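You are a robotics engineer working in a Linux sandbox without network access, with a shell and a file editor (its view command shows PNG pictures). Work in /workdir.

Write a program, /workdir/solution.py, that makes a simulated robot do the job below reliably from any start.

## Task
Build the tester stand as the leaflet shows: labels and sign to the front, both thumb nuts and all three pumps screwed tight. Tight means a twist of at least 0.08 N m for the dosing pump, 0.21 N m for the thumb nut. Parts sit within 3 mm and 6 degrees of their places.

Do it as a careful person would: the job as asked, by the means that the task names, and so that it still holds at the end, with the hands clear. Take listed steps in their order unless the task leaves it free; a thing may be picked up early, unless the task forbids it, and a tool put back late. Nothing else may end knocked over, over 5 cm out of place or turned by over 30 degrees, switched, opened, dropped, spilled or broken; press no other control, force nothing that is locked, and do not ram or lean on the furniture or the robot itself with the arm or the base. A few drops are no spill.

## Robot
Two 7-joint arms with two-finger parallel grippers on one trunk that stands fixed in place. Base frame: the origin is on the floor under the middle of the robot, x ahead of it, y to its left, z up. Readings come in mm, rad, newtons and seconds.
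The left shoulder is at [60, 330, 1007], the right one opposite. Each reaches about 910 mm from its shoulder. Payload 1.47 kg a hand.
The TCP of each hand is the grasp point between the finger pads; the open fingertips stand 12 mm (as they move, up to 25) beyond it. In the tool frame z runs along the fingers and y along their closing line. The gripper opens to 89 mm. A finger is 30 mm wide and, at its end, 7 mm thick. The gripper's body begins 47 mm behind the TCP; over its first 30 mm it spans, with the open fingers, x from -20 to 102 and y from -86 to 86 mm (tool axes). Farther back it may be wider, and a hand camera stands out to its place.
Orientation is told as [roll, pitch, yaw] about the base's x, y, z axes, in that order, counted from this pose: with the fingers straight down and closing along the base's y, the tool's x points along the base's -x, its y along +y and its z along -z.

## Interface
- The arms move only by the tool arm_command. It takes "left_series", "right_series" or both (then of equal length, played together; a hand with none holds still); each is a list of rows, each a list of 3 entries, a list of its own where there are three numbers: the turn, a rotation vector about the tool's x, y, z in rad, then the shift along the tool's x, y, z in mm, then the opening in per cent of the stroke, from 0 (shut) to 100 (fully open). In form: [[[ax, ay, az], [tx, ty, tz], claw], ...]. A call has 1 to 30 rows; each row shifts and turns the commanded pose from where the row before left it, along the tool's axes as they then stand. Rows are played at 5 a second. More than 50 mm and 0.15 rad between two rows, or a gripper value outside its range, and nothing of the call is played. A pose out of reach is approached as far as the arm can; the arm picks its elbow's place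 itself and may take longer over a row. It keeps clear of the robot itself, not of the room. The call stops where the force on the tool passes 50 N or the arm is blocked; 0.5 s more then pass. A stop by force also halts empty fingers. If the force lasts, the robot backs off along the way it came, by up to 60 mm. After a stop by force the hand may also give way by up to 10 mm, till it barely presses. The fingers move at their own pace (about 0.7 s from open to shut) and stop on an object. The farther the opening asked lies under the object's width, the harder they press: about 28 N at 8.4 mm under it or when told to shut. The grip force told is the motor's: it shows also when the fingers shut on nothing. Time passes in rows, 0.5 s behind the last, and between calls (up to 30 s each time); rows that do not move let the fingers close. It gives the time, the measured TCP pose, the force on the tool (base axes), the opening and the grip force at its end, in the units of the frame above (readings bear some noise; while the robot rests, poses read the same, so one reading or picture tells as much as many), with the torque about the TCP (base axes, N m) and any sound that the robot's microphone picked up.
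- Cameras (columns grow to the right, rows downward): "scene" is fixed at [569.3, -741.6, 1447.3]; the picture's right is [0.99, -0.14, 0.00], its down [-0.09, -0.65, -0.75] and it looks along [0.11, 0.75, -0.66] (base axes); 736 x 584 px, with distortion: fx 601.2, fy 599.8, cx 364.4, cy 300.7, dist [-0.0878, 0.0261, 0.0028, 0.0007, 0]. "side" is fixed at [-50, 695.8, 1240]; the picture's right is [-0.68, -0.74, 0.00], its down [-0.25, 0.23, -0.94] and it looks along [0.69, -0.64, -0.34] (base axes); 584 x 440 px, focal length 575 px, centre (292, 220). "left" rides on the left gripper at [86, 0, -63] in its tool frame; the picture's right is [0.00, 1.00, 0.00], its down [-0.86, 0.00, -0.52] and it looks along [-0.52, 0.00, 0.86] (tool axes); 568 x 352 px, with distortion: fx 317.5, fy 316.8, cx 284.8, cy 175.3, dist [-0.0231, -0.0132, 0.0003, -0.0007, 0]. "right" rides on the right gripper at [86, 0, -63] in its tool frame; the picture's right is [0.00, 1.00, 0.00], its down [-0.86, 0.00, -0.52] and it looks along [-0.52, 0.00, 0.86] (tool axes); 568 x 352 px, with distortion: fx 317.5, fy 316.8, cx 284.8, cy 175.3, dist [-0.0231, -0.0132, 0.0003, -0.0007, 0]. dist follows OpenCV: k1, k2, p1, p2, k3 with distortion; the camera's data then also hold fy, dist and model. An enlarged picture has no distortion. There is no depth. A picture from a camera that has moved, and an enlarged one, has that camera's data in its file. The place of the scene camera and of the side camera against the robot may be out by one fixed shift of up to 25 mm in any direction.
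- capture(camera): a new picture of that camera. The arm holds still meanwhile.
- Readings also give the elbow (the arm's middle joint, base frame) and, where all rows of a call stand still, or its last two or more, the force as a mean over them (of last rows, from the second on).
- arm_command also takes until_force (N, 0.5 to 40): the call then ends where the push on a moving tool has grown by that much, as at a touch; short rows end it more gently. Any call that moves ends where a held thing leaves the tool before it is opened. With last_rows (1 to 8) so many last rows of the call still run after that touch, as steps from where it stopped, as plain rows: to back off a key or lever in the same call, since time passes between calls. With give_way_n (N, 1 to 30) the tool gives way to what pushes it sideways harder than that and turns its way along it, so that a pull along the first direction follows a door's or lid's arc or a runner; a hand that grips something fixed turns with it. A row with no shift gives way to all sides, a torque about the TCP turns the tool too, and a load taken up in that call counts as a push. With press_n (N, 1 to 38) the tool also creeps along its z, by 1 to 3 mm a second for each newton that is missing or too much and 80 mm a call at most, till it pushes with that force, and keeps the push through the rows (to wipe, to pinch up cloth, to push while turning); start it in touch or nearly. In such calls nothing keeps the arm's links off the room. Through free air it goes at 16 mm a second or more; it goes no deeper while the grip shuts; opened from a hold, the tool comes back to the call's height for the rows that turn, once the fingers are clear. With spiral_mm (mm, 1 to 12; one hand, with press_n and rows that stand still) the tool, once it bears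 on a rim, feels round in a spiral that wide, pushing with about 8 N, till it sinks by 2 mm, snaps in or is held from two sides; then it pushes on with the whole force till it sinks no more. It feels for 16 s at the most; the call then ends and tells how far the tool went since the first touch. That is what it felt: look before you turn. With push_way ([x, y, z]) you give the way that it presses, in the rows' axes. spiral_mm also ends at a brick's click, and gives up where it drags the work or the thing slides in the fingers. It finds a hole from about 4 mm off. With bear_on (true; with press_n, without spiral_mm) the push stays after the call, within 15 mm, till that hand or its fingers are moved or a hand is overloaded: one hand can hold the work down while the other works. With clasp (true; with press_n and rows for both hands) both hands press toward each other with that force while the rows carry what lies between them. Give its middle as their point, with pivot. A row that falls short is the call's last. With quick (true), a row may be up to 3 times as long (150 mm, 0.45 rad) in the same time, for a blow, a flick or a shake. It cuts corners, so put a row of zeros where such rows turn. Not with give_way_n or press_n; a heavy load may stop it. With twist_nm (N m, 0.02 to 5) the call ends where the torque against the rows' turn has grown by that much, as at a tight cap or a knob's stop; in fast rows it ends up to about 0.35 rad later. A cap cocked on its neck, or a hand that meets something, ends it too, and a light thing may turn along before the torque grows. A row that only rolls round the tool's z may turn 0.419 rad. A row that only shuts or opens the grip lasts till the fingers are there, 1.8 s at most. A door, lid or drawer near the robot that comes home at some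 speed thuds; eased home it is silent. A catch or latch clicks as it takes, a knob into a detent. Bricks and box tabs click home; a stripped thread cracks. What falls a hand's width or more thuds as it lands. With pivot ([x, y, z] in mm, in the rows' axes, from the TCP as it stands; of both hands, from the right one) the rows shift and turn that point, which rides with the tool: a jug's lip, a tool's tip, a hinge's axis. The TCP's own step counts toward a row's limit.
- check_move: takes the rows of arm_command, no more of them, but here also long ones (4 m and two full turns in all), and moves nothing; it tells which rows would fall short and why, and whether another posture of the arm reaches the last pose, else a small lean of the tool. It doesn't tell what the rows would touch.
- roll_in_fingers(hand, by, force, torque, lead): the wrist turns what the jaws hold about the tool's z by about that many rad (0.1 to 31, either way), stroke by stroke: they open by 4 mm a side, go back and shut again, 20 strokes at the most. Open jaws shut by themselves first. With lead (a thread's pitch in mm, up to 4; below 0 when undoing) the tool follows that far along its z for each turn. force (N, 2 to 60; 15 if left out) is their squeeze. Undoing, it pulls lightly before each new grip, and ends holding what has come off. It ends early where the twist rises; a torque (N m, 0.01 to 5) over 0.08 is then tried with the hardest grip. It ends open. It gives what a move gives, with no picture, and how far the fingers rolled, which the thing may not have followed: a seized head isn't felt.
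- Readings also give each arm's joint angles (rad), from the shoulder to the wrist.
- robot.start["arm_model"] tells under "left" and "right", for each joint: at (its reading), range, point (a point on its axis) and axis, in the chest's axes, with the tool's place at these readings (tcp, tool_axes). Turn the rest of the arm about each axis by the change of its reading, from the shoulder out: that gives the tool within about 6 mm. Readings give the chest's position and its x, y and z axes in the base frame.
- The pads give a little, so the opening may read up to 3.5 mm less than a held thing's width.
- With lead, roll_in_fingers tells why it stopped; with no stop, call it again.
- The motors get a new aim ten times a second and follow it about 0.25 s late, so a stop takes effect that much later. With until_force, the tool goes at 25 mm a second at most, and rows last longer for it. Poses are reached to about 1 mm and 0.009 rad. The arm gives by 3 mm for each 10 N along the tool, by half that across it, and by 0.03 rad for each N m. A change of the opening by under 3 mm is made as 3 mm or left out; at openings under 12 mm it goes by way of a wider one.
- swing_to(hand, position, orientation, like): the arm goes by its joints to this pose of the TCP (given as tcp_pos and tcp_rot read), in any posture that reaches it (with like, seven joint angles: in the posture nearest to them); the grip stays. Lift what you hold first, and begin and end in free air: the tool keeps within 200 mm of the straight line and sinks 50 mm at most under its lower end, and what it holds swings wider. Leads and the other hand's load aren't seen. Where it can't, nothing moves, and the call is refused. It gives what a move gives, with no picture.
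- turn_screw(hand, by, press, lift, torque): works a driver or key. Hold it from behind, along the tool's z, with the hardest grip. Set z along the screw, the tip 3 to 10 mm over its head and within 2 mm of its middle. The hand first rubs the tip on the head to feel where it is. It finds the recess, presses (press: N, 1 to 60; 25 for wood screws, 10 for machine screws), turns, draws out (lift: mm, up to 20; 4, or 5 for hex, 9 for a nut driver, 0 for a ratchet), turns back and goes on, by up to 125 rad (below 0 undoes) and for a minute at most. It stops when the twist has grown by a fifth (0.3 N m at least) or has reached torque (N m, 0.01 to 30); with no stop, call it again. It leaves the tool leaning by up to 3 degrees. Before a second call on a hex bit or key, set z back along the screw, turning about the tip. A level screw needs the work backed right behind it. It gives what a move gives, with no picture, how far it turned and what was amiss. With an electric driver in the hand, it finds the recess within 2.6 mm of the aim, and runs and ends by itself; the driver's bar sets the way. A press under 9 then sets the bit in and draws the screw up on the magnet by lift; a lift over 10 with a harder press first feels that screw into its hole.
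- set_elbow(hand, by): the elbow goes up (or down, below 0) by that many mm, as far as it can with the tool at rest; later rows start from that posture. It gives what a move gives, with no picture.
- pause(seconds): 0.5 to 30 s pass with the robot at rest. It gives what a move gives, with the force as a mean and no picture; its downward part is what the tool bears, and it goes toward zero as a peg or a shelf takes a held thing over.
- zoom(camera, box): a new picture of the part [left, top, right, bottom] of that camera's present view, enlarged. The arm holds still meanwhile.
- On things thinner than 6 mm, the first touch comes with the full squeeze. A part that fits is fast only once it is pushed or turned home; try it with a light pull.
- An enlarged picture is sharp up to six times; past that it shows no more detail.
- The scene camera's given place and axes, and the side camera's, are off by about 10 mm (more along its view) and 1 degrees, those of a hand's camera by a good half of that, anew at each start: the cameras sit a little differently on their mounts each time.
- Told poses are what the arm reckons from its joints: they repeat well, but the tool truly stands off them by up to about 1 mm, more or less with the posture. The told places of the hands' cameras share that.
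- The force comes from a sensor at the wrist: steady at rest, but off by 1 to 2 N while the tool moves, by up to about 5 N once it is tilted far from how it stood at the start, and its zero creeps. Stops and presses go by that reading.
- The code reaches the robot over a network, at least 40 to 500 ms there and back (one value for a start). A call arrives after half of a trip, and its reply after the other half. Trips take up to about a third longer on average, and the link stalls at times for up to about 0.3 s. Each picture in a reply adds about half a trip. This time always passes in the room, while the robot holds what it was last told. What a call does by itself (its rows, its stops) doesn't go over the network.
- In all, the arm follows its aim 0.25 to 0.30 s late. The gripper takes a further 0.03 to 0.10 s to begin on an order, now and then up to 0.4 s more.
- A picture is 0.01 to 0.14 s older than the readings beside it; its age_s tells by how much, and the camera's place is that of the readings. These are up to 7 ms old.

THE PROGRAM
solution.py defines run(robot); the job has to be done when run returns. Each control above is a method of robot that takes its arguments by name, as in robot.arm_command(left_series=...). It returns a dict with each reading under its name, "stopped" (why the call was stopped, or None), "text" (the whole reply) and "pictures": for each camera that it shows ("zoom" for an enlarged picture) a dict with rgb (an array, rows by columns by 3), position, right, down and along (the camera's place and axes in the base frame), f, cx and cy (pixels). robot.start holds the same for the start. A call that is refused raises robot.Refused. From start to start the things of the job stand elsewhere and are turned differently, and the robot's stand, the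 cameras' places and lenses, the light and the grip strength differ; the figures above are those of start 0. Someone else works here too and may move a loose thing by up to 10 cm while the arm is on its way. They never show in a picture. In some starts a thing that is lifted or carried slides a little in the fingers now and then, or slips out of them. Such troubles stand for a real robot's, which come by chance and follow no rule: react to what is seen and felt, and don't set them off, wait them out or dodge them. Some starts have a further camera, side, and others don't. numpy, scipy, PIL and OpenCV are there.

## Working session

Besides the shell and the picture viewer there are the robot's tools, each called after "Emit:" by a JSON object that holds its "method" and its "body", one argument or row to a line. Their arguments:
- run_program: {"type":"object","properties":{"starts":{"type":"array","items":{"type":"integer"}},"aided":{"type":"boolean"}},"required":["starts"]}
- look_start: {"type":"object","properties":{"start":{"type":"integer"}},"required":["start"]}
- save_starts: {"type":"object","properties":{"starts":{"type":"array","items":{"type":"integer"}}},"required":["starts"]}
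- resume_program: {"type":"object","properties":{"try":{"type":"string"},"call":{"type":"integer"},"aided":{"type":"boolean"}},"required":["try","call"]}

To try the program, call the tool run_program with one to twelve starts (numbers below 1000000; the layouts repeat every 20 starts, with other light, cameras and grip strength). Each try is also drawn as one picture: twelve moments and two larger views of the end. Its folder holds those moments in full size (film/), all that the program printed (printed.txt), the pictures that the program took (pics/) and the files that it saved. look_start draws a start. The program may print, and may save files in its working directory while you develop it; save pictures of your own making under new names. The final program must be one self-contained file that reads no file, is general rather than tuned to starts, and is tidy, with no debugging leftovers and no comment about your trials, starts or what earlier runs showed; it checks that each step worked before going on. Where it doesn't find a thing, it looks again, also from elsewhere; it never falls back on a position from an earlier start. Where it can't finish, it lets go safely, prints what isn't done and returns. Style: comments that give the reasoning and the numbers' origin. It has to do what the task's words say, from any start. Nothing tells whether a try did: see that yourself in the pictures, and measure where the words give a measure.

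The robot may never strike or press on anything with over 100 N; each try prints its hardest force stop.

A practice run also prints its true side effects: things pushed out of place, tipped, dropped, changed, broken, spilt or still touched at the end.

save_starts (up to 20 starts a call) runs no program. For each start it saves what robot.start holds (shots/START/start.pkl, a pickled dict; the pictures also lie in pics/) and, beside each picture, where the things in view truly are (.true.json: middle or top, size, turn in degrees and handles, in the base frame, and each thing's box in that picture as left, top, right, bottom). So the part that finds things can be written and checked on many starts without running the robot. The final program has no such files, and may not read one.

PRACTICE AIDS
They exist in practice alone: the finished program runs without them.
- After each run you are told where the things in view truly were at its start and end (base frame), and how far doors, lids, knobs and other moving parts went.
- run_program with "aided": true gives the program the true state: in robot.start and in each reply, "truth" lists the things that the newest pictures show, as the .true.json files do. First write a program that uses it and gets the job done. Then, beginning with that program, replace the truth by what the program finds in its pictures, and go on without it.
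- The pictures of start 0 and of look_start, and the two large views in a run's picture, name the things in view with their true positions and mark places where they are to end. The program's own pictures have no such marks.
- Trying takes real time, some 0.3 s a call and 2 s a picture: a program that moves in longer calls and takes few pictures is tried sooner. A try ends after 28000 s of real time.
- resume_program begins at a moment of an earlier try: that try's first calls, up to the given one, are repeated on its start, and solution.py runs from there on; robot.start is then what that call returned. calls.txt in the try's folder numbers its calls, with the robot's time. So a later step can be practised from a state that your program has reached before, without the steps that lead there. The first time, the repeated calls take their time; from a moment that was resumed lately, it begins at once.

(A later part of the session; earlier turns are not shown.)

```bash
cd /workdir && cat src/c_parts.py src/d_arm.py
```

```text
# --------------------------------------------------------------------------------------------
# The parts. Sizes (mm) are measured on the kit. A model has its origin in the middle of the
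# face that it stands on; in the finished stand all models have x to the back and z up.
# --------------------------------------------------------------------------------------------

# Tones are logarithms, so that a change of light or a colour cast shifts the bench's tone and a
# part's by the same amount. The 10 grey levels that are added keep the grain of dark areas small.

def ratio(rgb, over, under):
    return np.log((rgb[..., over] + 10) / (rgb[..., under] + 10))


def dark(rgb):
    return -np.log(rgb.mean(-1) + 10)


def white(rgb):
    return np.log(rgb[..., 2] + 10)


def bluish(rgb):
    return ratio(rgb, 2, 1)


def green(rgb):
    return ratio(rgb, 1, 0)


def orange(rgb):
    return ratio(rgb, 0, 1)


def yellow(rgb):
    return ratio(rgb, 1, 2) - 2 * np.maximum(np.abs(ratio(rgb, 0, 1) - 0.2) - 0.25, 0)


def tip_reach(width):
    """How far the fingertips stand beyond the TCP. They swing on links of 55 mm: 12 open, 24 shut."""
    return 12 + math.sqrt(55 ** 2 - (35.5 - (88.8 - width) / 2) ** 2) - math.sqrt(55 ** 2 - 35.5 ** 2)


def finger_solids(width):
    """Pads, fingers, their backs and the knuckles, in the tool's frame."""
    tip, solids = tip_reach(width), []
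    for s in (1, -1):
        y = width / 2 + 0.17
        solids += [Box((-15.6, 13), (s * y, s * (y + 2)), (tip - 36, tip - 1.3)),
                   Box((-15, 15), (s * (y + 2), s * (y + 6.9)), (tip - 38, tip - 2.5)),
                   Box((-10, 10), (s * (y + 3), s * (y + 12)), (tip - 60, tip - 7), drawn=False),
                   Box((-17, 17), (s * (y + 2), s * (y + 20)), (tip - 75, tip - 36), drawn=False)]
    return solids


def walls(x, y, half_x, half_y, top, thickness=3.5):
    """The four walls round a pocket of the base."""
    xs, ys, zs = (x - half_x, x + half_x), (y - half_y, y + half_y), (12, top)
    long = (ys[0] - thickness, ys[1] + thickness)
    return [Box((xs[0] - thickness, xs[0]), long, zs, 0.6), Box((xs[1], xs[1] + thickness), long, zs, 0.6),
            Box(xs, (ys[0] - thickness, ys[0]), zs, 0.6), Box(xs, (ys[1], ys[1] + thickness), zs, 0.6)]


RECESS, ROW, SLOT = -41.2, 10.0, 57.1       # x of the base's recess, its row of pockets and posts, its slot
POCKETS = {"yellow": 72.0, "green": 0.0, "orange": -72.0}     # their y, in the leaflet's order of colours
STUDS = (-126.0, 126.0)
FLOOR, SHOULDER, STUD_TOP = 14.0, 96.0, 123.0       # heights of the pockets' floors, the plate's seat, the studs
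NECK_TOP = 104.0        # a bottle's height


class Part(Thing):
    """A part of the kit, with what it takes to find and to handle it."""

    contrast = (0.0, 9.0)   # how far (from, to) its colour lies above the bench's in its tone
    period = 360            # degrees after which its outline repeats
    fixture = 0.0           # height above the bench at which it is laid out
    width = 0.0             # what the opening reads while it is held
    depth = 0.0             # how far it sinks into its seat, or into the fixture that it comes in
    play = 0.5              # degrees that it may lean while it sits there
    foot = (0, 0, 0)        # the point that enters the seat first
    lost = False            # it is not where its pose says

    @property
    def opening(self):
        """6 mm to either side: well over the cameras' error, and narrow enough between two bottles."""
        return self.width + 12

    def grip(self, tips, yaw, lean=0.0):
        """The tool's pose in the part's frame, from the point between the fingertips."""
        return Pose(tips, hand_axes(yaw, lean)) @ Pose((0, 0, -tip_reach(self.width)))


class Base(Part):
    contrast, period = (0.3, 9.0), 180

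    def __init__(self):
        solids = [Box((-68, 68), (-145, 145), (3.3, 13.4), 1.0)]
        solids += walls(RECESS, 0, 18.7, 95.6, 20) + walls(SLOT, 0, 2.33, 80.2, 29.8)
        for y in POCKETS.values():
            solids += walls(ROW, y, 22.46, 22.46, 36)
        for y in STUDS:
            solids += [Rod(ROW, y, 7.8, (12, SHOULDER), drawn=False), Rod(ROW, y, 4, (SHOULDER, STUD_TOP), drawn=False)]
        super().__init__("base", solids, white, creases=True)


class Tray(Part):
    contrast, period, width, depth = (0.5, 9.0), 180, 2.7, 6.0

    def __init__(self):
        super().__init__("drip tray", [Box((-18, 18), (-95, 95), (0, 18), 2.0)], dark)

    def grips(self):
        """By a long wall, with the tips just above the recess's rim: there is no room beside the tray.

        The grip is off the middle toward the camera, which then sees the tray's near end.
        """
        return [self.grip((x, y * side, 8 + 15 * math.sin(math.radians(-lean))), -90 * side, lean)
                for lean in (0, -15) for y in (32, 65) for x in (-17, 17) for side in (1, -1)]


class Bottle(Part):
    contrast, period, width, depth = (0.55, 9.0), 90, 42.4, 22.0

    def __init__(self, colour, tone):
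        self.label = Box((-21.75, -21.7), (-16.9, 16.9), (25.6, 70.9), own=0, drawn=False)
        solids = [Box((-21.7, 21.7), (-21.7, 21.7), (0, 81.3), 2.5), Rod(0, 0, 10.45, (80, NECK_TOP)),
                  Rod(0, 0, 7.5, (NECK_TOP, NECK_TOP + 0.05), own=0, drawn=False), self.label]
        super().__init__(colour + " bottle", solids, tone)

    def grips(self):
        return [self.grip((0, 0, 58), yaw, lean) for lean in (-16, -28, 0) for yaw in (180, 90, 270, 0)]


class Plate(Part):
    contrast, period, fixture, width, depth = (0.13, 0.65), 180, 16.0, 48.1, STUD_TOP - SHOULDER

    def __init__(self):
        holes = [Rod(0, y, 12.7, (5, 5.05), own=0) for y in POCKETS.values()]
        holes += [Rod(0, y, 4.8, (5, 5.05), own=0) for y in STUDS]
        super().__init__("locking plate", [Box((-23.8, 23.8), (-139.9, 139.9), (0, 5), 0.3)] + holes, bluish)

    def grips(self):
        """With the tips below the plate where it lies on its rest, else level with its lower face."""
        return [self.grip((0, 0, -2), yaw, -20) for yaw in (90, -90)] + \
            [self.grip((0, y, 1.2), yaw) for y in (50, -50) for yaw in (90, -90)]


class Nut(Part):
    contrast, period, width, depth = (0.45, 9.0), 0, 26.5, STUD_TOP - SHOULDER - 5
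    tips, symmetry, lift, strokes, pace, snug, tight = 4.6, 45, 0.0, 20, 20.0, 0.2, 0.3

    def __init__(self, name):
        solids = [Rod(0, 0, 13.76, (5.2, 17)), Rod(0, 0, 9, (0, 5.2)), Rod(0, 0, 3.75, (17, 17.05), own=0)]
        super().__init__(name, solids, yellow, step=2.0)

    def grips(self):
        return [self.grip((0, 0, 4.6), yaw) for yaw in (180, 150, 210, 120, 240, 90, 270, 60, 300, 30, 330)]


class Pump(Part):
    """Its origin is under the collar; the nozzle points along -x."""

    contrast, fixture, width, depth, foot = (0.5, 9.0), 92.0, 31.0, 83.0, (0, 0, -78)
    tips, symmetry, lift, strokes, pace, snug, tight = 2.5, 180, 48.0, 9, 11.0, 0.11, 0.15

    def __init__(self, name):
        solids = [Rod(0, 0, 15.5, (0, 16), 1.0), Rod(0, 0, 4.8, (15, 27.7)), Rod(0, 0, 11.7, (26.7, 38), 1.5),
                  Box((-28.4, 0), (-3.8, 3.8), (31, 37), 1.0),
                  Rod(0, 0, 5.5, (-18, 0), own=0, drawn=False), Rod(0, 0, 2, (-78, 0), own=0, drawn=False)]
        super().__init__(name, solids, dark, step=2.0)

    def grips(self):
        """By the collar, the nozzle between the fingers, the tips' lower corner 2.5 mm above the rack."""
        return [self.grip((0, 0, 2.5 + 15 * math.sin(math.radians(-lean))), yaw, lean)
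                for lean in (-6, -12, -18, -24) for yaw in (180, 0)]


class Sign(Part):
    contrast, period, fixture, width, depth, play = (0.5, 9.0), 180, 6.0, 4.2, 22.0, 1.4

    def __init__(self):
        super().__init__("sign", [Box((-2, 2), (-80, 80), (0, 190), 0.5)], bluish)

    def grips(self):
        """By the top edge. The hand leans along the edge, or the slot would be out of the arm's reach."""
        return [self.grip((0, -63 * side, 166), 90 * side, -50) for side in (1, -1)]


# --------------------------------------------------------------------------------------------
# One arm
# --------------------------------------------------------------------------------------------

STROKE = 88.8           # full opening, as it reads
WRIST = 247.0           # from the TCP back to the sixth joint's axis (arm model)
WRIST_OFFSET = 76.0     # from that axis sideways to the seventh joint's (arm model)
REACH = 646.0           # upper arm plus forearm are 648.7 in the arm model; the elbow must not go straight
NEAREST = 180.0         # nor may it fold up fully
ROLL_LIMIT = 168.0      # the last joint ends at 175 degrees


class Trouble(Exception):
    """A step did not go as it should. The message says what was seen or felt."""


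class Hand:
    """An arm with its gripper and camera. Moves are given as poses and sent as rows from the measured pose."""

    def __init__(self, robot, name):
        self.robot, self.name, self.side = robot, name, 1 if name == "left" else -1
        self.shoulder = vec(*robot.start["chest position"]) + vec(60, 330 * self.side, 0)
        self.read(robot.start)
        self.opening, self.load = STROKE, None
        picture = robot.start["pictures"][name]
        axes = np.array([picture["right"], picture["down"], picture["along"]], float).T
        self.mount = self.pose.inv @ Pose(picture["position"], Rotation.from_matrix(axes).as_matrix())

    def read(self, reply):
        angles = Rotation.from_euler("xyz", reply[self.name + "_tcp_rot"])
        self.pose = Pose(reply[self.name + "_tcp_pos"], angles.as_matrix() @ DOWN)
        self.force, self.moment = vec(*reply[self.name + "_wrist_force"]), vec(*reply[self.name + "_moment"])
        self.width = reply[self.name + "_width"]

    def look(self):
        return Shot(self.robot.capture(camera=self.name)["pictures"][self.name], self)

    # Reach. The shoulder's three joints meet in a point, so all depends on the way from there to the wrist.

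    def to_wrist(self, pose):
        """That way, in the tool's axes."""
        return pose.R.T @ (pose.p - self.shoulder) - WRIST * EZ

    def stretch(self, pose):
        """How far apart the shoulder and the forearm's end have to be."""
        x, y, z = self.to_wrist(pose)
        return math.hypot(z, math.hypot(x, y) - WRIST_OFFSET)

    def roll(self, pose):
        """The last joint's angle in degrees: 0 with the camera on the side away from the shoulder."""
        x, y, _ = self.to_wrist(pose)
        return math.degrees(math.atan2(y, x))

    def reaches(self, pose):
        return NEAREST <= self.stretch(pose) <= REACH + 0.5 and abs(self.roll(pose)) <= ROLL_LIMIT

    def foot(self):
        """The point that has to keep to its path, in the tool's frame: the load's foot, or the fingertips."""
        return self.load.pose(self.load.foot) if self.load else EZ * tip_reach(self.width)

    def eased(self, pose, about=None):
        """The pose, tipped toward the shoulder by as little as it takes to come within reach (30 degrees at most).

        It tips about a point in the tool's frame, the foot if none is given.
        """
        if self.stretch(pose) <= REACH:
            return pose
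        about, axis = pose(self.foot() if about is None else about), unit(np.cross(pose(-WRIST * EZ) - self.shoulder, EZ))
        low, high, best = 0.0, math.radians(30), pose
        for _ in range(9):
            tip = turn(axis * (low + high) / 2)
            tipped = Pose(about + tip @ (pose.p - about), tip @ pose.R)
            if self.stretch(tipped) <= REACH:
                high, best = (low + high) / 2, tipped
            else:
                low = (low + high) / 2
        return best

    def manages(self, pose, play, about):
        """Whether the arm comes to a pose with the tool tipped by no more than `play` degrees."""
        eased = self.eased(pose, about)
        return self.reaches(eased) and angle_between(pose, eased) <= play

    # Moves

    def line(self, start, goal, step, angle):
        """Eased poses along a straight line. They turn about the vertical the way that the last joint allows."""
        _, _, qz, qw = Rotation.from_matrix(goal.R @ start.R.T).as_quat()
        twist = 2 * math.degrees(math.atan2(qz, qw))
        twist += 360 * round((self.roll(goal) - self.roll(start) - twist) / 360)
        rest = turn_of(start.R.T @ rz(-twist) @ goal.R)
        n = max(np.linalg.norm(goal.p - start.p) / step, math.hypot(twist, math.degrees(np.linalg.norm(rest))) / angle)
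        shares = np.linspace(0, 1, max(1, math.ceil(n)) + 1)[1:]
        return [self.eased(Pose(start.p + (goal.p - start.p) * t, rz(twist * t) @ start.R @ turn(rest * t)))
                for t in shares]

    def play(self, poses, **options):
        """Send poses as rows, 30 to a call. Gives the reason if the arm stopped."""
        claw, rows = 100 * min(max(self.opening / STROKE, 0), 1), []
        for a, b in zip([self.pose] + poses, poses):
            spin, shift = turn_of(a.R.T @ b.R), a.R.T @ (b.p - a.p)
            limit = 0.41 if np.abs(spin[:2]).max() < 1e-6 else 0.148        # of a row, as is the 50 mm
            n = max(1, math.ceil(max(np.linalg.norm(spin) / limit, np.linalg.norm(shift) / 49)))
            rows += [[(spin / n).tolist(), (turn(-spin * k / n) @ shift / n).tolist(), claw] for k in range(n)]
        for first in range(0, len(rows), 30):
            reply = self.robot.arm_command(**{self.name + "_series": rows[first:first + 30]}, **options)
            self.read(reply)
            if reply["stopped"] or "out of reach" in reply["text"]:
                return reply["stopped"] or "fell short of its pose"
        return None

    def go(self, *goals, step=40.0, angle=7.5, **options):
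        """Go through poses. A row that stands still at each lets the arm, which lags by 0.3 s, get there."""
        poses = []
        for a, b in zip((self.pose,) + goals, goals):
            poses += self.line(a, b, step, angle)
            poses += poses[-1:]
        return self.play(poses, **options)

    def move(self, *goals, **pace):
        """Go where nothing should be in the way."""
        stopped = self.go(*goals, **pace)
        if stopped:
            raise Trouble("the %s hand stopped: %s" % (self.name, stopped))

    def settle(self, goal, tolerance=0.6):
        """Go to a pose. Friction in the joints leaves about 0.5 mm by chance, so a miss is tried again.

        A miss of over 2.5 mm means that something is in the way, and trying again would press on it.
        """
        goal, point = self.eased(goal), self.foot()
        self.move(goal, step=15.0)
        for _ in range(3):
            if not tolerance < np.linalg.norm(goal(point) - self.pose(point)) < 2.5:
                break
            self.move(goal)

    def feel(self, goal, force=4.0):
        """Go to a pose gently; True if something is in the way.

        The force reading wavers in motion and ends some moves in free air, so a touch counts only if a
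        second, slower try from 2 mm back ends at the same place.
        """
        way, last, step = unit(goal.p - self.pose.p), None, 4.0
        for _ in range(8):
            stopped = self.go(goal, step=step, until_force=force)
            if not stopped:
                return False
            if "as was asked" not in stopped:
                raise Trouble("the %s hand stopped: %s" % (self.name, stopped))
            if last is not None and (self.pose.p - last) @ way < 1.0:
                break
            last, step = self.pose.p, 2.0
            self.move(self.pose.shifted(-2 * way))
        return True

    def set_opening(self, opening):
        self.opening = opening
        self.play([self.pose])

    def swing(self, goal):
        """Go to a pose by the joints, into the posture with the elbow up in which `roll` and `stretch` hold."""
        x, y, _ = goal.p - self.shoulder
        like = [-self.side * math.atan2(y, x), 0.2, 0.0, 1.6, 0.0, 1.3, self.side * math.radians(self.roll(goal))]
        angles = Rotation.from_matrix(goal.R @ DOWN).as_euler("xyz")
        self.read(self.robot.swing_to(hand=self.name, position=goal.p.tolist(), orientation=angles.tolist(), like=like))

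    def viewpoint(self, target, yaw, slope, distance):
        """The tool pose from which the camera looks at a point, `slope` degrees off straight down."""
        axes = hand_axes(yaw, slope - 31)       # the camera is tipped 31 degrees toward the fingers
        return Pose(target - axes @ (self.mount.p + distance * self.mount.R[:, 2]), axes)
```

```bash
cd /workdir && cat src/e_find.py src/f_scene.py
```

```text
# --------------------------------------------------------------------------------------------
# Finding parts in pictures
# --------------------------------------------------------------------------------------------

CELL = 3.0                                                  # mm to a cell of the top view
TOP_VIEW = np.stack(np.meshgrid(np.arange(497, 870, CELL), np.arange(-630, 631, CELL), indexing="ij"), -1)
SURE = 0.5              # share of a part's expected edges that must be found for it to count as seen


def at_height(xy, z):
    return np.concatenate([xy, np.full(xy.shape[:-1] + (1,), float(z))], -1)


def covered(shot, things):
    """Mask of the pixels that these things take up in a shot."""
    mask = np.zeros(shot.rgb.shape[:2], np.uint8)
    for thing in things:
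        for solid in thing.solids:
            corners = (solid.lo + solid.hi) / 2 + (solid.hi - solid.lo + 2) / 2 * grid(*[(1, 1)] * 3)
            seen = shot.camera.inv(thing.place(shot)(corners))
            if seen[:, 2].min() > 5:
                cv2.fillConvexPoly(mask, cv2.convexHull(np.clip(shot.pixels(seen), -5e3, 5e3).astype(np.int32)), 1)
    return mask > 0


def likeness(shot, part, bench):
    """For each pixel, from 0 to 1, how much it has the part's colour. Most of the bench in view is bare."""
    tone = part.tone(cv2.GaussianBlur(shot.rgb, (0, 0), 1.0)).astype(np.float32)
    uv = shot.project(at_height(TOP_VIEW[4::4, ::4], bench))
    above = tone - np.median(sample(tone, uv[shot.within(uv)]))
    return np.clip(np.minimum(above - part.contrast[0], part.contrast[1] - above) / 0.15 + 0.5, 0, 1)


def slide(view, mask):
    return cv2.filter2D(view, -1, mask, borderType=cv2.BORDER_CONSTANT)


def candidates(shots, part, stances, others, bench):
    """Poses at which the part's colour fills its cross-sections and ends round them, the best first.

    A stance is a pose that gives the height and the axes. The pictures are laid out as top views at
    three heights within the part, and its cross-sections at these heights are slid over them.
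    """
    layers = []
    for shot in shots:
        free = ~covered(shot, [fingers(shot)] + [o for o in others if o.tone is part.tone])
        layers.append(np.dstack([likeness(shot, part, bench) * free, free]).astype(np.float32))
    own = Thing(part.name, [s for s in part.solids if s.own])
    body, found = surface(own.solids, 6.0), []
    for stance in stances:
        radius = np.linalg.norm((body @ stance.R.T)[:, :2], axis=1).max()
        heights = np.quantile((body @ stance.R.T)[:, 2], [0.2, 0.5, 0.8])
        views = np.zeros((3,) + TOP_VIEW.shape, np.float32)
        for view, height in zip(views, heights):
            for shot, layer in zip(shots, layers):
                uv = shot.project(at_height(TOP_VIEW, stance.p[2] + height))
                view += sample(layer, uv) * shot.within(uv)[..., None]
        cells = grid((radius + 10, CELL), (radius + 10, CELL))
        side = math.isqrt(len(cells))
        own.pose = Pose(R=stance.R)
        gaps = np.array([own.distance(at_height(cells, height)).reshape(side, side) for height in heights])
        masks = np.dstack(list(gaps < 1) + [np.abs(gaps.min(0) - 7) < 3]).astype(np.float32)
        best, best_yaw = np.zeros(TOP_VIEW.shape[:2]), np.zeros(TOP_VIEW.shape[:2])
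        for yaw in yaws_to_try(part, stance)[0]:
            turned = cv2.warpAffine(masks, cv2.getRotationMatrix2D((side // 2, side // 2), yaw, 1), (side, side))
            *cores, halo = cv2.split(turned)
            inside = sum(slide(view, core) for view, core in zip(views, cores))
            around = slide(views.mean(0), halo)
            score = inside[..., 0] / np.maximum(inside[..., 1], 0.7 * np.sum(cores))
            score -= 0.6 * around[..., 0] / np.maximum(around[..., 1], 0.3 * halo.sum())
            best_yaw[score > best], best = yaw, np.maximum(best, score)
        for _ in range(4):
            cell = np.unravel_index(best.argmax(), best.shape)
            if best[cell] > 0.2:
                found.append((best[cell], Pose(vec(*TOP_VIEW[cell], stance.p[2]), rz(best_yaw[cell]) @ stance.R)))
            best[np.linalg.norm(TOP_VIEW - TOP_VIEW[cell], axis=-1) < 25] = 0
    return sorted(found, key=lambda f: -f[0])


def yaws_to_try(part, stance):
    """Yaws for the search by colour, and further turns from the best of those for the search by edges."""
    period = part.period if stance.tilt < 45 else 360
    length = np.abs(stance.R @ (part.hi - part.lo))[:2].max()
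    if length > 80:
        return np.arange(-period / 2, period / 2, 5.0), np.linspace(-5, 5, 7)
    return [0.0], np.arange(-period / 2, period / 2, period / 20) if period else [0.0]


def surface(solids, spacing):
    """Points all over the faces of solids, about `spacing` apart."""
    out = []
    for solid in solids:
        axes = [np.linspace(a, b, math.ceil((b - a) / spacing) + 1) for a, b in zip(solid.lo, solid.hi)]
        points = np.stack(np.meshgrid(*axes), -1).reshape(-1, 3)
        points = points[Box(*zip(solid.lo, solid.hi)).distance(points) > -1e-6]
        if isinstance(solid, Rod):
            way = (points - solid.mid)[:, :2]
            points[:, :2] = solid.mid[:2] + unit(way) * np.abs(way).max(1, keepdims=True)
        out.append(points)
    return np.concatenate(out)


def refine(shots, part, others, spread=(3, 3, 0, 0, 0, 4), reaches=(3, 2, 2)):
    """Fit the part's pose to its edges, from where it is thought to be. Gives the share of edges found."""
    return agreement(fit([(s, part) for s in shots], [Free(part, "pose", spread)], others, reaches))


def home_in(shots, part, pose, turns, others, span=7.5):
    """Search the edges within `span` mm of a pose and at these turns from it, then fit."""
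    poses = [Pose(pose.p, rz(yaw) @ pose.R) for yaw in turns]
    search(shots, part, poses, grid((span, 1.5), (span, 1.5), (0, 1)), others)
    return refine(shots, part, others)


def find(shots, part, stances, others, bench):
    """Look for a part all over the bench. Sets its pose, or leaves it as it was if the part isn't seen."""
    best, best_pose = 0.0, part.pose
    for fill, pose in candidates(shots, part, stances, others, bench)[:4]:
        if fill + 1 > best:
            share = home_in(shots, part, pose, yaws_to_try(part, pose)[1], others)
            if share > SURE and fill + share > best:
                best, best_pose = fill + share, part.pose
    part.pose = best_pose
    return best > 0


def find_fingers(hand, shots):
    """Shift the camera's mount, which may be 15 mm off its told place, till the fingers fit the pictures."""
    jaws = fingers(shots[0])
    search(shots, jaws, [Pose()], grid((15, 1.5), (12, 1.5), (20, 2)), [])
    hand.mount = hand.mount.shifted(-jaws.pose.p)
    fit([(s, fingers(s)) for s in shots], [Free(hand, "mount", (9, 9, 9, 0, 0, 0))], [], (3, 2, 2))


def calibrate(hand, shots, base, others):
    """Fit the camera's mount and the base's pose to views of the base from several sides, and to the fingers."""
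    rough, outlines = base.pose, []
    for shot in shots:
        # Each view is matched on its own first: a mount that is off by a degree moves the base by 5 mm,
        # which is more than the distance between its many parallel edges.
        home_in([shot], base, rough, np.linspace(-3, 3, 7), others, span=12)
        free = Free(base, "pose", (4, 4, 6, 1, 1, 2))
        views = fit([(shot, base), (shot, fingers(shot))], [free], others, (3, 2, 2))
        outlines += views if agreement(views) > SURE else []
    base.pose = rough
    frees = [Free(hand, "mount", (5, 5, 5, 1, 1, 1)), Free(base, "pose", (9, 9, 9, 0, 0, 3))]
    if outlines:
        solve(outlines, frees, (30, 15, 8, 4, 2))
    pairs = [(shot, thing) for shot in shots for thing in (base, fingers(shot))]
    return agreement([o for o in fit(pairs, frees, others, (2, 1.5, 1.5)) if o.thing is base])


def face_label(shots, bottle, others, bench):
    """Turn a bottle's model by quarter turns till its label is on the side that lacks the bottle's colour.

    Gives False if the pictures show neither the label nor all three bare sides.
    """
    mid, half = (bottle.label.lo + bottle.label.hi) / 2, (bottle.label.hi - bottle.label.lo) / 2
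    patch, bare = mid + 0.7 * half * grid((0, 1), (1, 0.25), (1, 0.25)), np.full((len(shots), 4), np.nan)
    sides = [bottle.pose @ Pose(R=rz(90 * k)) for k in range(4)]
    for i, shot in enumerate(shots):
        colour = likeness(shot, bottle, bench)
        for k, side in enumerate(sides):
            points = side(patch)
            uv = shot.project(points)
            seen = shot.within(uv) & ~hidden(shot, points, [o for o in others if o is not bottle] + [fingers(shot)])
            if unit(shot.camera.p - side(mid)) @ -side.R[:, 0] > 0.2 and seen.mean() > 0.4:
                bare[i, k] = sample(colour, uv[seen]).mean()
    bare = np.array([np.nanmean(b) if np.isfinite(b).any() else np.nan for b in bare.T])
    choices = np.flatnonzero(bare < 0.5) if (bare < 0.5).any() else np.flatnonzero(np.isnan(bare))
    if len(choices) == 1:
        bottle.pose = sides[choices[0]]
    return len(choices) == 1


# --------------------------------------------------------------------------------------------
# The bench: what stands where, how the hands get about, and where they look
# --------------------------------------------------------------------------------------------

MARGIN = 15.0           # kept from everything on free paths; the arm strays by a few mm at speed
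BENCH = 740.0           # the bench's height as a first guess; the survey measures it under the base


def hand_solids(width):
    """The gripper with its camera and wrist, in the tool's frame, measured on pictures of it."""
    half, tip = width / 2, tip_reach(width)
    span = max(60, half + 42)
    solids = [Box((-20, 20), (-span, span), (-78, -40)), Box((20, 102), (-25, 25), (-100, -47)),
              Box((-53, 53), (-60, 60), (-150, -78)), Rod(0, 0, 55, (-250, -150))]
    for s in (1, -1):
        for low, high, thickness in ((0, 6, 9), (6, 40, 16), (40, 50, 27), (50, 64, 40)):
            solids.append(Box((-15, 15), (s * half, s * (half + thickness)), (tip - high, tip - low)))
    return solids


@functools.lru_cache(maxsize=None)
def hand_points(width):
    """Points on the hand: close on the fingers' ends, which pass walls of 3.5 mm, wider apart elsewhere."""
    return np.concatenate([surface([s], 3.2 if s.hi[2] > 0 else 9.0) for s in hand_solids(width)])


class Scene:
    def __init__(self, robot):
        self.hands = [Hand(robot, "left"), Hand(robot, "right")]
        self.bench = BENCH
        self.base, self.tray, self.plate, self.sign = Base(), Tray(), Plate(), Sign()
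        self.bottles = {"yellow": Bottle("yellow", yellow), "green": Bottle("green", green),
                        "orange": Bottle("orange", orange)}
        self.nuts = [Nut("thumb nut") for _ in STUDS]
        self.pumps = [Pump("dosing pump") for _ in POCKETS]
        # In the order in which they are looked for: a large part hides a small one of its colour.
        self.parts = [self.sign, *self.bottles.values(), self.plate, self.tray, *self.pumps, *self.nuts]
        self.fixtures, self.parked = [], set()

    def things(self):
        return [p for p in [self.base] + self.parts if p.pose is not None and not p.lost] + self.fixtures

    def stand(self):
        return [self.base] + [p for p in self.parts if p.holder is self.base and not p.lost]

    # Keeping clear

    def obstacles(self, hand, but=None):
        """What a hand may run into. The far end of the bench isn't surveyed, so it counts as taken."""
        room = [Box((480, 1500), (-1000, 1000), (self.bench - 40, self.bench)), Box((890, 1500), (-1000, 1000), (0, 1500))]
        other = self.hands[hand is self.hands[0]]
        return [t for t in self.things() if t.holder is not hand and t is not but] + \
            [Thing("room", room, pose=Pose()), Thing("other hand", hand_solids(other.width), pose=other.pose)]

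    def clearances(self, hand, poses, opening, but=None, loaded=True):
        """For each pose, the gap between the hand with its load and all else, up to a little over the margin."""
        cloud = hand_points(round(opening))
        if hand.load and loaded:
            cloud = np.concatenate([cloud, hand.load.pose(surface(hand.load.solids, 6.0))])
        points = np.array([pose(cloud) for pose in poses])
        gaps = np.full(len(poses), MARGIN + 5)
        lows, highs = points.min(1), points.max(1)
        for thing in self.obstacles(hand, but):
            corners = thing.place()((thing.lo + thing.hi) / 2 + (thing.hi - thing.lo) / 2 * grid(*[(1, 1)] * 3))
            low, high = corners.min(0) - MARGIN - 5, corners.max(0) + MARGIN + 5
            for i in np.flatnonzero(((highs > low) & (lows < high)).all(1)):
                near = points[i][((points[i] > low) & (points[i] < high)).all(1)]
                if len(near):
                    gaps[i] = min(gaps[i], thing.distance(near).min())
        return gaps

    def route(self, hand, goal):
        """Poses to go through to a goal: the shortest way that keeps the margin, over things or before them."""
        start, opening = hand.pose, hand.width if hand.load else max(hand.width, hand.opening)
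        ways = [(goal,)]
        for rise in (0, 25, 55, 100, 160):
            for lane in (900, 650, 570, 480):
                top = max(start.p[2], goal.p[2]) + rise
                ways.append(tuple(Pose((min(p.p[0], lane), p.p[1], top), p.R) for p in (start, goal)) + (goal,))
        ends = self.clearances(hand, [start, hand.eased(goal)], opening)
        best, best_way = -MARGIN / 2, None
        for way in sorted(ways, key=lambda w: sum(np.linalg.norm(b.p - a.p) for a, b in zip((start,) + w, w))):
            poses = [p for a, b in zip((start,) + way, way) for p in hand.line(a, b, 18.0, 9.0)]
            if not all(hand.reaches(p) for p in poses[1:]):
                continue
            # The ends may lie closer to things than the margin; it is asked for by degrees from there.
            needed = np.full(len(poses), MARGIN)
            for end, gap in zip((start, goal), ends):
                away = np.array([np.linalg.norm(p.p - end.p) + angle_between(p, end) for p in poses])
                needed = np.minimum(needed, gap - 1 + 0.2 * away)
            spare = (self.clearances(hand, poses, opening) - needed).min()
            if spare > best:
                best, best_way = spare, way
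            if spare >= 0:
                break
        if best_way is None:
            raise Trouble("the %s hand has no clear way" % hand.name)
        return best_way

    def travel(self, hand, goal):
        """Bring a hand to a pose on a clear way. The other one, if it is empty, goes aside first."""
        for other in self.hands:
            if other is not hand and not other.load:
                self.park(other)
        self.parked.discard(hand)
        hand.move(*self.route(hand, goal), step=30.0 if hand.load else 45.0)

    def park(self, hand):
        """To the hand's own side, before the bench and above the tallest part."""
        if hand not in self.parked:
            hand.move(*self.route(hand, Pose(hand.shoulder + vec(420, 70 * hand.side, 15), hand_axes(180))), step=45.0)
            self.parked.add(hand)

    # Looking

    def view(self, target, yaw, slope, distance):
        """A list of one shot of a point from about this direction; empty if no free hand gets there."""
        hands = sorted((h for h in self.hands if not h.load), key=lambda h: np.linalg.norm(h.shoulder - target))
        for off in (0, 15, -15, 30, -30):
            for hand in hands:
                pose = hand.viewpoint(target, yaw + off, slope, distance)
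                if hand.manages(pose, 0.0, EZ) and self.clearances(hand, [pose], STROKE)[0] > MARGIN:
                    hand.opening = STROKE
                    self.travel(hand, pose)
                    return [hand.look()]
        return []

    def survey(self):
        """Find the base, calibrate both hand cameras on it, and find the parts.

        Nothing is known yet, so these views are all from above the height of the tallest part.
        """
        shots = []
        for hand in self.hands:
            pose = hand.viewpoint(vec(630, 290 * hand.side, BENCH + 50), 12 * hand.side, 44, 380)
            hand.swing(pose)
            hand.move(pose)
            shots.append(hand.look())
        for hand in self.hands:
            side = hand.side
            hand.move(hand.viewpoint(vec(690, 0, BENCH + 30), 0, 33, 300))
            views = [hand.look()]
            find_fingers(hand, [s for s in shots + views if s.hand is hand])
            if self.base.pose is None:
                found = candidates(views, self.base, [Pose((0, 0, BENCH))], [], BENCH)
                if not found:
                    raise Trouble("the base is not in the middle of the bench")
                self.base.pose = found[0][1]
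            for point, yaw, slope in (((-15, 0, 30), 150, 14), ((-10, 20 * side, 30), -100, 33)):
                hand.move(hand.viewpoint(self.base.pose(point), yaw * side, slope, 260))
                views.append(hand.look())
            if calibrate(hand, views, self.base, []) < SURE:
                raise Trouble("the base does not look as it should")
            hand.move(hand.pose.shifted(vec(-60, 0, 60)), hand.viewpoint(vec(640, 290 * side, BENCH + 50), 100 * side, 25, 330))
            shots += [views[1], hand.look()]
            self.park(hand)
        self.bench = self.base.pose.p[2]
        for part in self.parts:
            part.lost = not find(shots, part, [Pose((0, 0, self.bench + part.fixture))], self.things(), self.bench)
        for part in self.parts:
            if part.lost:
                self.locate(part)
        self.set_fixtures()
        for bottle in self.bottles.values():
            self.read_label(bottle, shots)

    def set_fixtures(self):
        """The plate's rest, the sign's holder and the pumps' rack lie under the parts that come in them."""
        row = sorted((pump.pose.p for pump in self.pumps), key=lambda p: p[1])
        along = row[-1] - row[0]
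        rack = Pose(np.mean(row, 0), rz(math.degrees(math.atan2(-along[0], along[1]))))
        self.fixtures = [
            Thing("rest", [Box((-24, 24), (-122, 122), (-16, -12)), Box((-24, 24), (100, 108), (-12, 0)),
                           Box((-24, 24), (-108, -100), (-12, 0))], pose=self.plate.pose),
            Thing("holder", [Box((-12, 12), (-90, 90), (-6, 22)), Box((-12, 12), (-100, 100), (-6, 0))], pose=self.sign.pose),
            Thing("rack", [Box((-20, 20), (-100, 100), (-92, 0)), Box((-20, 20), (-116, 116), (-92, -86))], pose=rack)]

    def locate(self, part):
        """Find a part anew: round the place where it was last, then along the whole bench."""
        spots = [vec(640, y, self.bench) for y in (-400, -200, 0, 200, 400)]
        if part.pose is not None:
            last = vec(*part.place().p[:2], self.bench)
            spots = [last] + sorted(spots, key=lambda p: np.linalg.norm(p - last))
        part.holder, part.pose, part.lost = None, None, True
        stances = [Pose((0, 0, self.bench + height)) for height in {0.0, part.fixture}]
        for spot in spots:
            side = 1 if spot[1] > 0 else -1
            shots = self.view(spot, 0, 35, 380) + self.view(spot, 100 * side, 25, 350)
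            if shots and find(shots, part, stances, self.things(), self.bench):
                part.lost = False
                if isinstance(part, Bottle):
                    self.read_label(part, shots)
                return
        raise Trouble("the %s is nowhere to be seen" % part.name)

    def read_label(self, bottle, shots):
        """Turn a bottle's model to its label, looking at one side after another till that is seen."""
        bottle.label.drawn = False
        for yaw in sorted((wrap(bottle.pose.yaw + 90 * k) for k in range(4)), key=abs) + [None]:
            if face_label(shots, bottle, self.things(), self.bench):
                bottle.label.drawn = True
                return
            if yaw is not None:
                closer = self.view(bottle.pose((0, 0, 50)), yaw, 45, 240)
                if closer:
                    home_in(closer, bottle, bottle.pose, np.linspace(-12, 12, 7), self.things())
                shots = shots + closer
        raise Trouble("the label of the %s can't be seen" % bottle.name)
```

```bash
cd /workdir && cat src/g_job.py; cat dev/wrap.py dev/b.sh dev/ed.py dev/com3.py
```

```text
# --------------------------------------------------------------------------------------------
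# The job
# --------------------------------------------------------------------------------------------

TRIES = 6
APPROACH = 70.0         # height above a grip at which the tips clear the part and the camera has it in the middle


class Job(Scene):

    # Choosing hand and grip

    def suits(self, hand, part, grip, place, gap):
        """Whether a hand can come down to this grip with the part at `place`, and lift it out of its seat."""
        tool, foot = place @ grip, grip.inv(part.foot)
        return hand.manages(tool, part.play, foot) and hand.manages(tool.up(part.depth + 5), 3.5, foot) and \
            self.clearances(hand, [tool, tool.up(25), tool.up(50)], part.opening, part, loaded=False).min() > gap

    def plan(self, part, start, goals):
        """A hand and a grip that serve both where the part is and at one of the goals; None if there are none."""
        hands = sorted(self.hands, key=lambda h: np.linalg.norm(h.shoulder - start.p))
        for gap in (5.0, 1.5):
            for grip in part.grips():
                for hand in hands:
                    if self.suits(hand, part, grip, start, gap) and any(self.suits(hand, part, grip, g, 1.0) for g in goals):
                        return hand, grip
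        return None

    def free_spots(self, part):
        """Places on the bench to set a part down, the nearest to the middle first."""
        body = surface(part.solids, 8.0)
        others = [t for t in self.things() if t is not part]
        for x, y in sorted(grid((60, 30), (450, 30)) + vec(575, 0), key=lambda p: np.hypot(p[0] - 560, p[1] / 3)):
            spot = Pose((x, y, self.bench))
            if min(t.distance(spot(body)).min() for t in others) > 25:
                yield spot

    def fetch(self, part, goals):
        """Get the part into a hand that can take it to a goal, by way of a free spot if none can at once."""
        if part.holder in self.hands:
            if any(self.suits(part.holder, part, part.pose.inv, goal, 0.0) for goal in goals):
                return
            self.set_down(part, goals)
        if part.lost:
            self.locate(part)
        plan = self.plan(part, part.place(), goals)
        if plan is None:
            spot = next((s for s in self.free_spots(part) if self.plan(part, s, goals) and self.plan(part, part.place(), [s])), None)
            if spot is None:
                raise Trouble("no hand can take the %s where it is" % part.name)
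            self.pick(part, *self.plan(part, part.place(), [spot]))
            self.set_down(part, goals)
            plan = self.plan(part, part.place(), goals)
        self.pick(part, *plan)

    # Taking up and setting down

    def pick(self, part, hand, grip):
        part.holder, part.pose = None, part.place()
        hand.opening = STROKE       # out of the camera's way
        self.travel(hand, (part.pose @ grip).up(APPROACH))
        # It may have been moved since it was last seen.
        if refine([hand.look()], part, self.things(), reaches=(7, 4, 2, 2)) < SURE:
            part.lost = True
            raise Trouble("the %s is not where it was" % part.name)
        tool = part.pose @ grip
        hand.set_opening(part.opening)
        hand.move(tool.up(APPROACH - 15))
        if hand.feel(tool):
            part.lost = True
            raise Trouble("the fingers met something above the %s" % part.name)
        hand.set_opening(part.width - 12)       # 8.4 mm under the width gives the full squeeze
        if abs(hand.width - part.width) > 2.2:
            part.lost = True
            raise Trouble("the fingers shut to %.1f mm on the %s" % (hand.width, part.name))
        hand.load, part.holder, part.pose = part, hand, grip.inv
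        hand.move(tool.up(part.depth + 8), step=10.0)

    def sight(self, part, shot):
        """Measure how a held part sits in the fingers. The pads fix all but its slide and turn between them."""
        part.pose, others = part.pose, self.things()
        return refine([shot], part, others, (2, 0.3, 2, 0.5, 3, 0.5), (6, 3, 2))

    def align(self, shot):
        """Fit the stand to a shot, which also takes up the arm's error of up to 1 mm in this posture."""
        pairs, free = [(shot, thing) for thing in self.stand()], Free(self.base, "pose", (1.5, 1.5, 0.3, 0, 0, 0.4))
        return agreement(fit(pairs, [free], self.things(), (4, 2, 2)))

    def let_go(self, part, holder):
        hand, place = part.holder, part.place()
        hand.set_opening(part.opening)
        hand.load, part.holder, part.pose = None, holder, holder.pose.inv @ place if holder else place
        hand.move(hand.pose.up(APPROACH), step=20.0)

    def set_down(self, part, goals):
        """Put a held part on a free spot from which it can be taken to a goal."""
        hand, grip = part.holder, part.pose.inv
        spot = next((s for s in self.free_spots(part) if self.suits(hand, part, grip, s, 0.5) and self.plan(part, s, goals)), None)
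        if spot is None:
            raise Trouble("there is no free spot for the %s" % part.name)
        self.travel(hand, (spot @ grip).up(25))
        self.sight(part, hand.look())
        hand.feel((spot @ part.pose.inv).up(-3))
        self.let_go(part, None)
        part.pose = spot

    def insert(self, part, seats):
        """Lower a held part into a seat. Gives the seat and how far above it the part came to rest."""
        hand = part.holder
        seat = next(s for s in seats if self.suits(hand, part, part.pose.inv, self.base.pose @ s, 0.0))

        def tool(height):
            return (self.base.pose @ seat @ part.pose.inv).up(height)

        self.travel(hand, tool(part.depth + 20))
        shot = hand.look()
        seen = self.align(shot), self.sight(part, shot)
        if min(seen) < SURE:
            raise Trouble("the %s and its seat do not look as they should (%.2f %.2f)" % ((part.name,) + seen))
        hand.settle(tool(part.depth + 3))
        hand.feel(tool(-3))
        return seat, (self.base.pose.inv @ part.place()).p[2] - seat.p[2]

    def recover(self, part):
        """After trouble: bring the hands up into free air, and note whether the part is still held."""
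        for hand in self.hands:
            if hand.load and abs(hand.width - hand.load.width) > 2.2:
                hand.load.pose, hand.load.holder, hand.load.lost, hand.load = hand.load.place(), None, True, None
            if hand not in self.parked:
                if not hand.load:
                    hand.set_opening(max(hand.width, part.opening))
                hand.go(hand.pose.up(part.depth + 10 if hand.load else APPROACH), step=15.0)

    def persist(self, part, step, *arguments):
        """Do a step of the leaflet, looking afresh and trying again when something goes wrong."""
        for _ in range(TRIES):
            try:
                return step(part, *arguments)
            except Trouble as trouble:
                print("trouble:", trouble)
                self.recover(part)
        raise Trouble("the %s could not be fitted" % part.name)

    def put_in(self, part, seats):
        self.fetch(part, [self.base.pose @ seat for seat in seats])
        hand = part.holder
        seat, short = self.insert(part, seats)
        if short > 2.0:
            raise Trouble("the %s stopped %.1f mm above its seat" % (part.name, short))
        self.let_go(part, self.base)
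        part.pose = seat
        self.check(part, hand, seat)

    def check(self, part, hand, seat):
        share = refine([hand.look()], part, self.things(), (1.5, 1.5, 1.5, 0, 0, 2))
        note("check", part.name, round(share, 2), seat.inv @ part.pose)

    # Screwing

    def arc(self, hand, part, tool):
        """The widest span of the last joint (from, to) over which the open hand can turn round a part."""
        rolls = np.linspace(-ROLL_LIMIT + 3, ROLL_LIMIT - 3, 34)
        poses = [hand.eased(Pose(tool.p, rz(roll - hand.roll(tool)) @ tool.R)) for roll in rolls]
        free = np.r_[False, self.clearances(hand, poses, part.opening, part, loaded=False) > 2.0, False]
        changes = np.flatnonzero(np.diff(free)).reshape(-1, 2)
        if not len(changes):
            raise Trouble("there is no room to turn the %s" % part.name)
        first, end = max(changes, key=lambda c: c[1] - c[0])
        return rolls[first + (first > 0)], rolls[end - 1 - (end < len(rolls))]

    def twist(self, hand, degrees, pace, **options):
        """Turn the tool clockwise about its own axis, `pace` degrees to a row."""
        n = max(1, math.ceil(degrees / pace))
        return hand.play([hand.pose @ Pose(R=rz(degrees * k / n)) for k in list(range(1, n + 1)) + [n]], **options)

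    def stroke(self, hand, part, end):
        """Turn a held part till the last joint is at `end`, pressing lightly. True once it is tight."""
        while hand.roll(hand.pose) > end + 5:
            stopped = self.twist(hand, hand.roll(hand.pose) - end, part.pace, press_n=3.5, twist_nm=part.snug)
            if stopped and "torque grew" not in stopped:
                raise Trouble("the %s hand stopped: %s" % (hand.name, stopped))
            if stopped:
                # The stop may be a jolt. A tight thread keeps up its torque through further small steps.
                held = 0
                for _ in range(8):
                    self.twist(hand, 2.3, 2.3)
                    held += hand.moment[2] > part.tight
                    if held == 2:
                        return True
        return False

    def screw(self, hand, part):
        """Screw a part tight that sits on its thread, held or not, and let go of it."""
        tips = vec(0, 0, part.tips)
        low, high = self.arc(hand, part, Pose(part.place().p) @ part.grip(tips, 180))
        for _ in range(part.strokes):
            if not hand.load:
                tool = Pose(part.place().p) @ part.grip(tips, part.place().yaw)
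                back = part.symmetry * math.floor((high + 2 - hand.roll(tool)) / part.symmetry)
                tool = Pose(tool.p, rz(back) @ tool.R)
                hand.opening = part.opening
                if part.lift:
                    self.travel(hand, tool.up(part.lift))
                    share = home_in([hand.look()], part, part.pose, np.linspace(-20, 20, 9), self.things(), span=3)
                    note("pump", round(share, 2), part.pose)
                hand.settle(tool)
                hand.set_opening(part.width - 12)
                hand.load, part.holder, part.pose = part, hand, hand.pose.inv @ part.place()
            tight = self.stroke(hand, part, low)
            place = self.base.pose.inv @ part.place()
            hand.set_opening(part.opening)
            hand.load, part.holder, part.pose = None, self.base, Pose((*part.seat.p[:2], place.p[2]), rz(place.yaw))
            note("stroke", part.name, place, tight)
            if part.lift or tight:
                hand.move(hand.pose.up(APPROACH if tight else part.lift), step=20.0)
            if tight:
                return
        raise Trouble("the %s does not come tight" % part.name)

    def fit_nut(self, nut, y):
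        nut.seat = Pose((ROW, y, SHOULDER + 5))
        seats = [nut.seat @ Pose(R=rz(yaw)) for yaw in range(0, 360, 30)]
        self.fetch(nut, [self.base.pose @ seat for seat in seats])
        hand = nut.holder
        self.insert(nut, seats)
        self.screw(hand, nut)

    def fit_pump(self, pump, y):
        pump.seat = seat = Pose((ROW, y, FLOOR + NECK_TOP - 5))
        self.fetch(pump, [self.base.pose @ seat])
        hand = pump.holder
        _, short = self.insert(pump, [seat])
        if short > 2.5:
            raise Trouble("the %s stopped %.1f mm above its seat" % (pump.name, short))
        hand.play([hand.pose] * 3, press_n=4, push_way=(hand.pose.R.T @ -EZ).tolist())
        self.let_go(pump, self.base)
        pump.pose = seat
        self.check(pump, hand, seat)
        self.screw(min(self.hands, key=lambda h: np.linalg.norm(h.shoulder - pump.place().p) + 5 * (h is not hand)), pump)

    def steps(self):
        """The leaflet's steps in their order: the part, what is done with it, and where."""
        yield self.tray, self.put_in, [Pose((RECESS, 0, FLOOR), rz(yaw)) for yaw in (0, 180)]
        for colour, y in sorted(POCKETS.items(), key=lambda item: item[1]):
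            yield self.bottles[colour], self.put_in, [Pose((ROW, y, FLOOR))]
        yield self.plate, self.put_in, [Pose((ROW, 0, SHOULDER), rz(yaw)) for yaw in (0, 180)]
        for nut, y in zip(sorted(self.nuts, key=lambda n: n.place().p[1]), STUDS):
            yield nut, self.fit_nut, y
        for pump, y in zip(sorted(self.pumps, key=lambda p: p.place().p[1]), sorted(POCKETS.values())):
            yield pump, self.fit_pump, y


def run(robot):
    job = Job(robot)
    job.survey()
    for part, step, where in job.steps():
        job.persist(part, step, where)
    for hand in job.hands:
        job.park(hand)


# ---- dev wrapper ----
import pickle, time, traceback, os
np.set_printoptions(precision=2, suppress=True, linewidth=220)
_LOG, _TR, _JOB, _N = [], [], [], [0]
def note(*a):
    _TR.append('   # ' + ' '.join(str(x) for x in a))
def _state(job):
    who = lambda h: None if h is None else h.name
    return dict(parts=[(None if p.pose is None else (p.pose.p, p.pose.R), who(p.holder), p.lost, getattr(getattr(p, 'label', None), 'drawn', None)) for p in [job.base] + job.parts],
                fix=[(f.pose.p, f.pose.R) for f in job.fixtures], bench=job.bench,
                hands=[(h.pose.p, h.pose.R, h.width, h.opening, h.mount.p, h.mount.R, h in job.parked) for h in job.hands])
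class _Spy:
    def __init__(s, r): s._r = r; s.start = r.start
    def __getattr__(s, name):
        f = getattr(s._r, name)
        def call(**k):
            r = f(**k); _N[0] += 1
            hn = k.get('hand') or k.get('camera') or ('left' if 'left_series' in k else 'right')
            if hn not in ('left', 'right'): hn = 'left'
            rows = k.get(hn + '_series')
            line = '%d t=%.1f %s %s' % (_N[0], r.get('clock', 0), name[:4], hn[0])
            if name == 'capture':
                line += ' shot %d' % len(_LOG)
                _LOG.append((_N[0], hn, _state(_JOB[0]), r['pictures'][hn], r.get('truth')))
            elif hn + '_tcp_pos' in r:
                P = Pose(r[hn + '_tcp_pos'], Rotation.from_euler('xyz', r[hn + '_tcp_rot']).as_matrix() @ DOWN)
                line += ' n=%d %s %s F%s M%s w=%.1f' % (len(rows or []), {a: b for a, b in k.items() if a in ('until_force', 'press_n', 'twist_nm', 'spiral_mm')} or '', P,
                    np.array(r[hn + '_wrist_force']), np.array(r[hn + '_moment']), r[hn + '_width'])
                if r['stopped']: line += ' STOP ' + r['stopped'][:110]
                line += ''.join(' | ' + l[:160] for l in r['text'].split('\n') if any(w in l for w in ('sound', 'out of reach', 'spiral', 'heard')))
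            _TR.append(line)
            return r
        return call
def _traced(owner, name):
    f = owner[name] if isinstance(owner, dict) else getattr(owner, name)
    def g(*a, **k):
        t = time.process_time(); r = f(*a, **k)
        p = [x for x in a if isinstance(x, Part)]
        note(name, *[(x.name, x.pose) for x in p], r if not isinstance(r, float) else round(r, 2), 'cpu %.1f' % (time.process_time() - t), a[0].base.pose if name == 'align' else '')
        return r
    owner.__setitem__(name, g) if isinstance(owner, dict) else setattr(owner, name, g)
for _n in ('refine', 'find', 'calibrate', 'face_label'): _traced(globals(), _n)
for _n in ('sight', 'align', 'plan', 'arc', 'insert'): _traced(Job, _n)
_init = Job.__init__
def _init2(self, robot):
    _init(self, robot); _JOB.append(self)
Job.__init__ = _init2
_persist = Job.persist
def _persist2(self, part, *a):
    note('==== STEP', part.name, 'call', _N[0]); _CK.append((_N[0], _state(self))); return _persist(self, part, *a)
Job.persist = _persist2
_CK = []
_print = print
def print(*a):
    note('PRINT', *a); _print('[%d]' % _N[0], *a)
_run = run
def run(robot):
    t = time.time()
    try:
        _run(_Spy(robot))
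    except Exception:
        note(traceback.format_exc()); _print(traceback.format_exc()[-700:])
    finally:
        _CK.append((_N[0], _state(_JOB[0])))
        _print('calls', _N[0], 'shots', len(_LOG), 'wall %.0f' % (time.time() - t))
        open('trace.txt', 'w').write('\n'.join(_TR)); pickle.dump((_LOG, _CK), open('log.pkl', 'wb'))
#!/bin/bash
cd /workdir; cat src/*.py dev/wrap.py "$@" > solution.py; python3 -c "import solution" && wc -l solution.py
def sub(p,*pairs):
    p='/workdir/'+p; s=open(p).read()
    for a,b in zip(pairs[::2],pairs[1::2]):
        assert s.count(a)==1,(p,a,s.count(a)); s=s.replace(a,b)
    open(p,'w').write(s)
def cut(p,a,b,new):
    p='/workdir/'+p; s=open(p).read(); assert s.count(a)==1,(a,s.count(a)); i=s.index(a); j=s.index(b,i+1) if b else len(s)
    open(p,'w').write(s[:i]+new+s[j:])
exec(open('/workdir/dev/com2.py').read())
def note(*a): print(*a)
class FakeRobot:
    start=pickle.load(open('/workdir/shots/0/start.pkl','rb'))
def setstate(job,st):
    H={h.name:h for h in job.hands}; H['base']=job.base; H[None]=None
    for h,(p,R,w,o,mp,mR,pk) in zip(job.hands,st['hands']):
        h.pose=Pose(p,R); h.width=w; h.opening=o; h.mount=Pose(mp,mR); h.load=None
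    for q,(pose,who,lost,lab) in zip([job.base]+job.parts,st['parts']):
        q.pose=None if pose is None else Pose(*pose); q.holder=H[who]; q.lost=lost
        if lab is not None: q.label.drawn=lab
        if who in('left','right'): H[who].load=q
    job.bench=st['bench']
    if st['fix']:
        keep=[(q,q.pose) for q in job.parts]
        for q in job.parts: q.pose=Pose(np.random.rand(3))
        job.set_fixtures()
        for q,p in keep: q.pose=p
        for f,p in zip(job.fixtures,st['fix']): f.pose=Pose(*p)
_C={}
def logof(run):
    if run not in _C: _C[run]=pickle.load(open(f'/workdir/runs/{run}/log.pkl','rb'))
    return _C[run]
def at(run,i):
    """job and shot at shot i"""
    L,CK=logof(run); n,hn,st,pic,tr=L[i]; job=Job(FakeRobot); setstate(job,st)
    return job,Shot(pic,job.hands[hn=='right'])
def show(run,ids,out='pics/m.png',cols=2,wires=True,size=(852,528)):
    ims=[]
    for i in ids:
        j,s=at(run,i); ims.append(wire(s,[t for t in j.things() if t.tone is not None] if wires else [],sc=2))
    mont(ims,out,cols=cols,labels=list(ids),flip=False,size=size)
```

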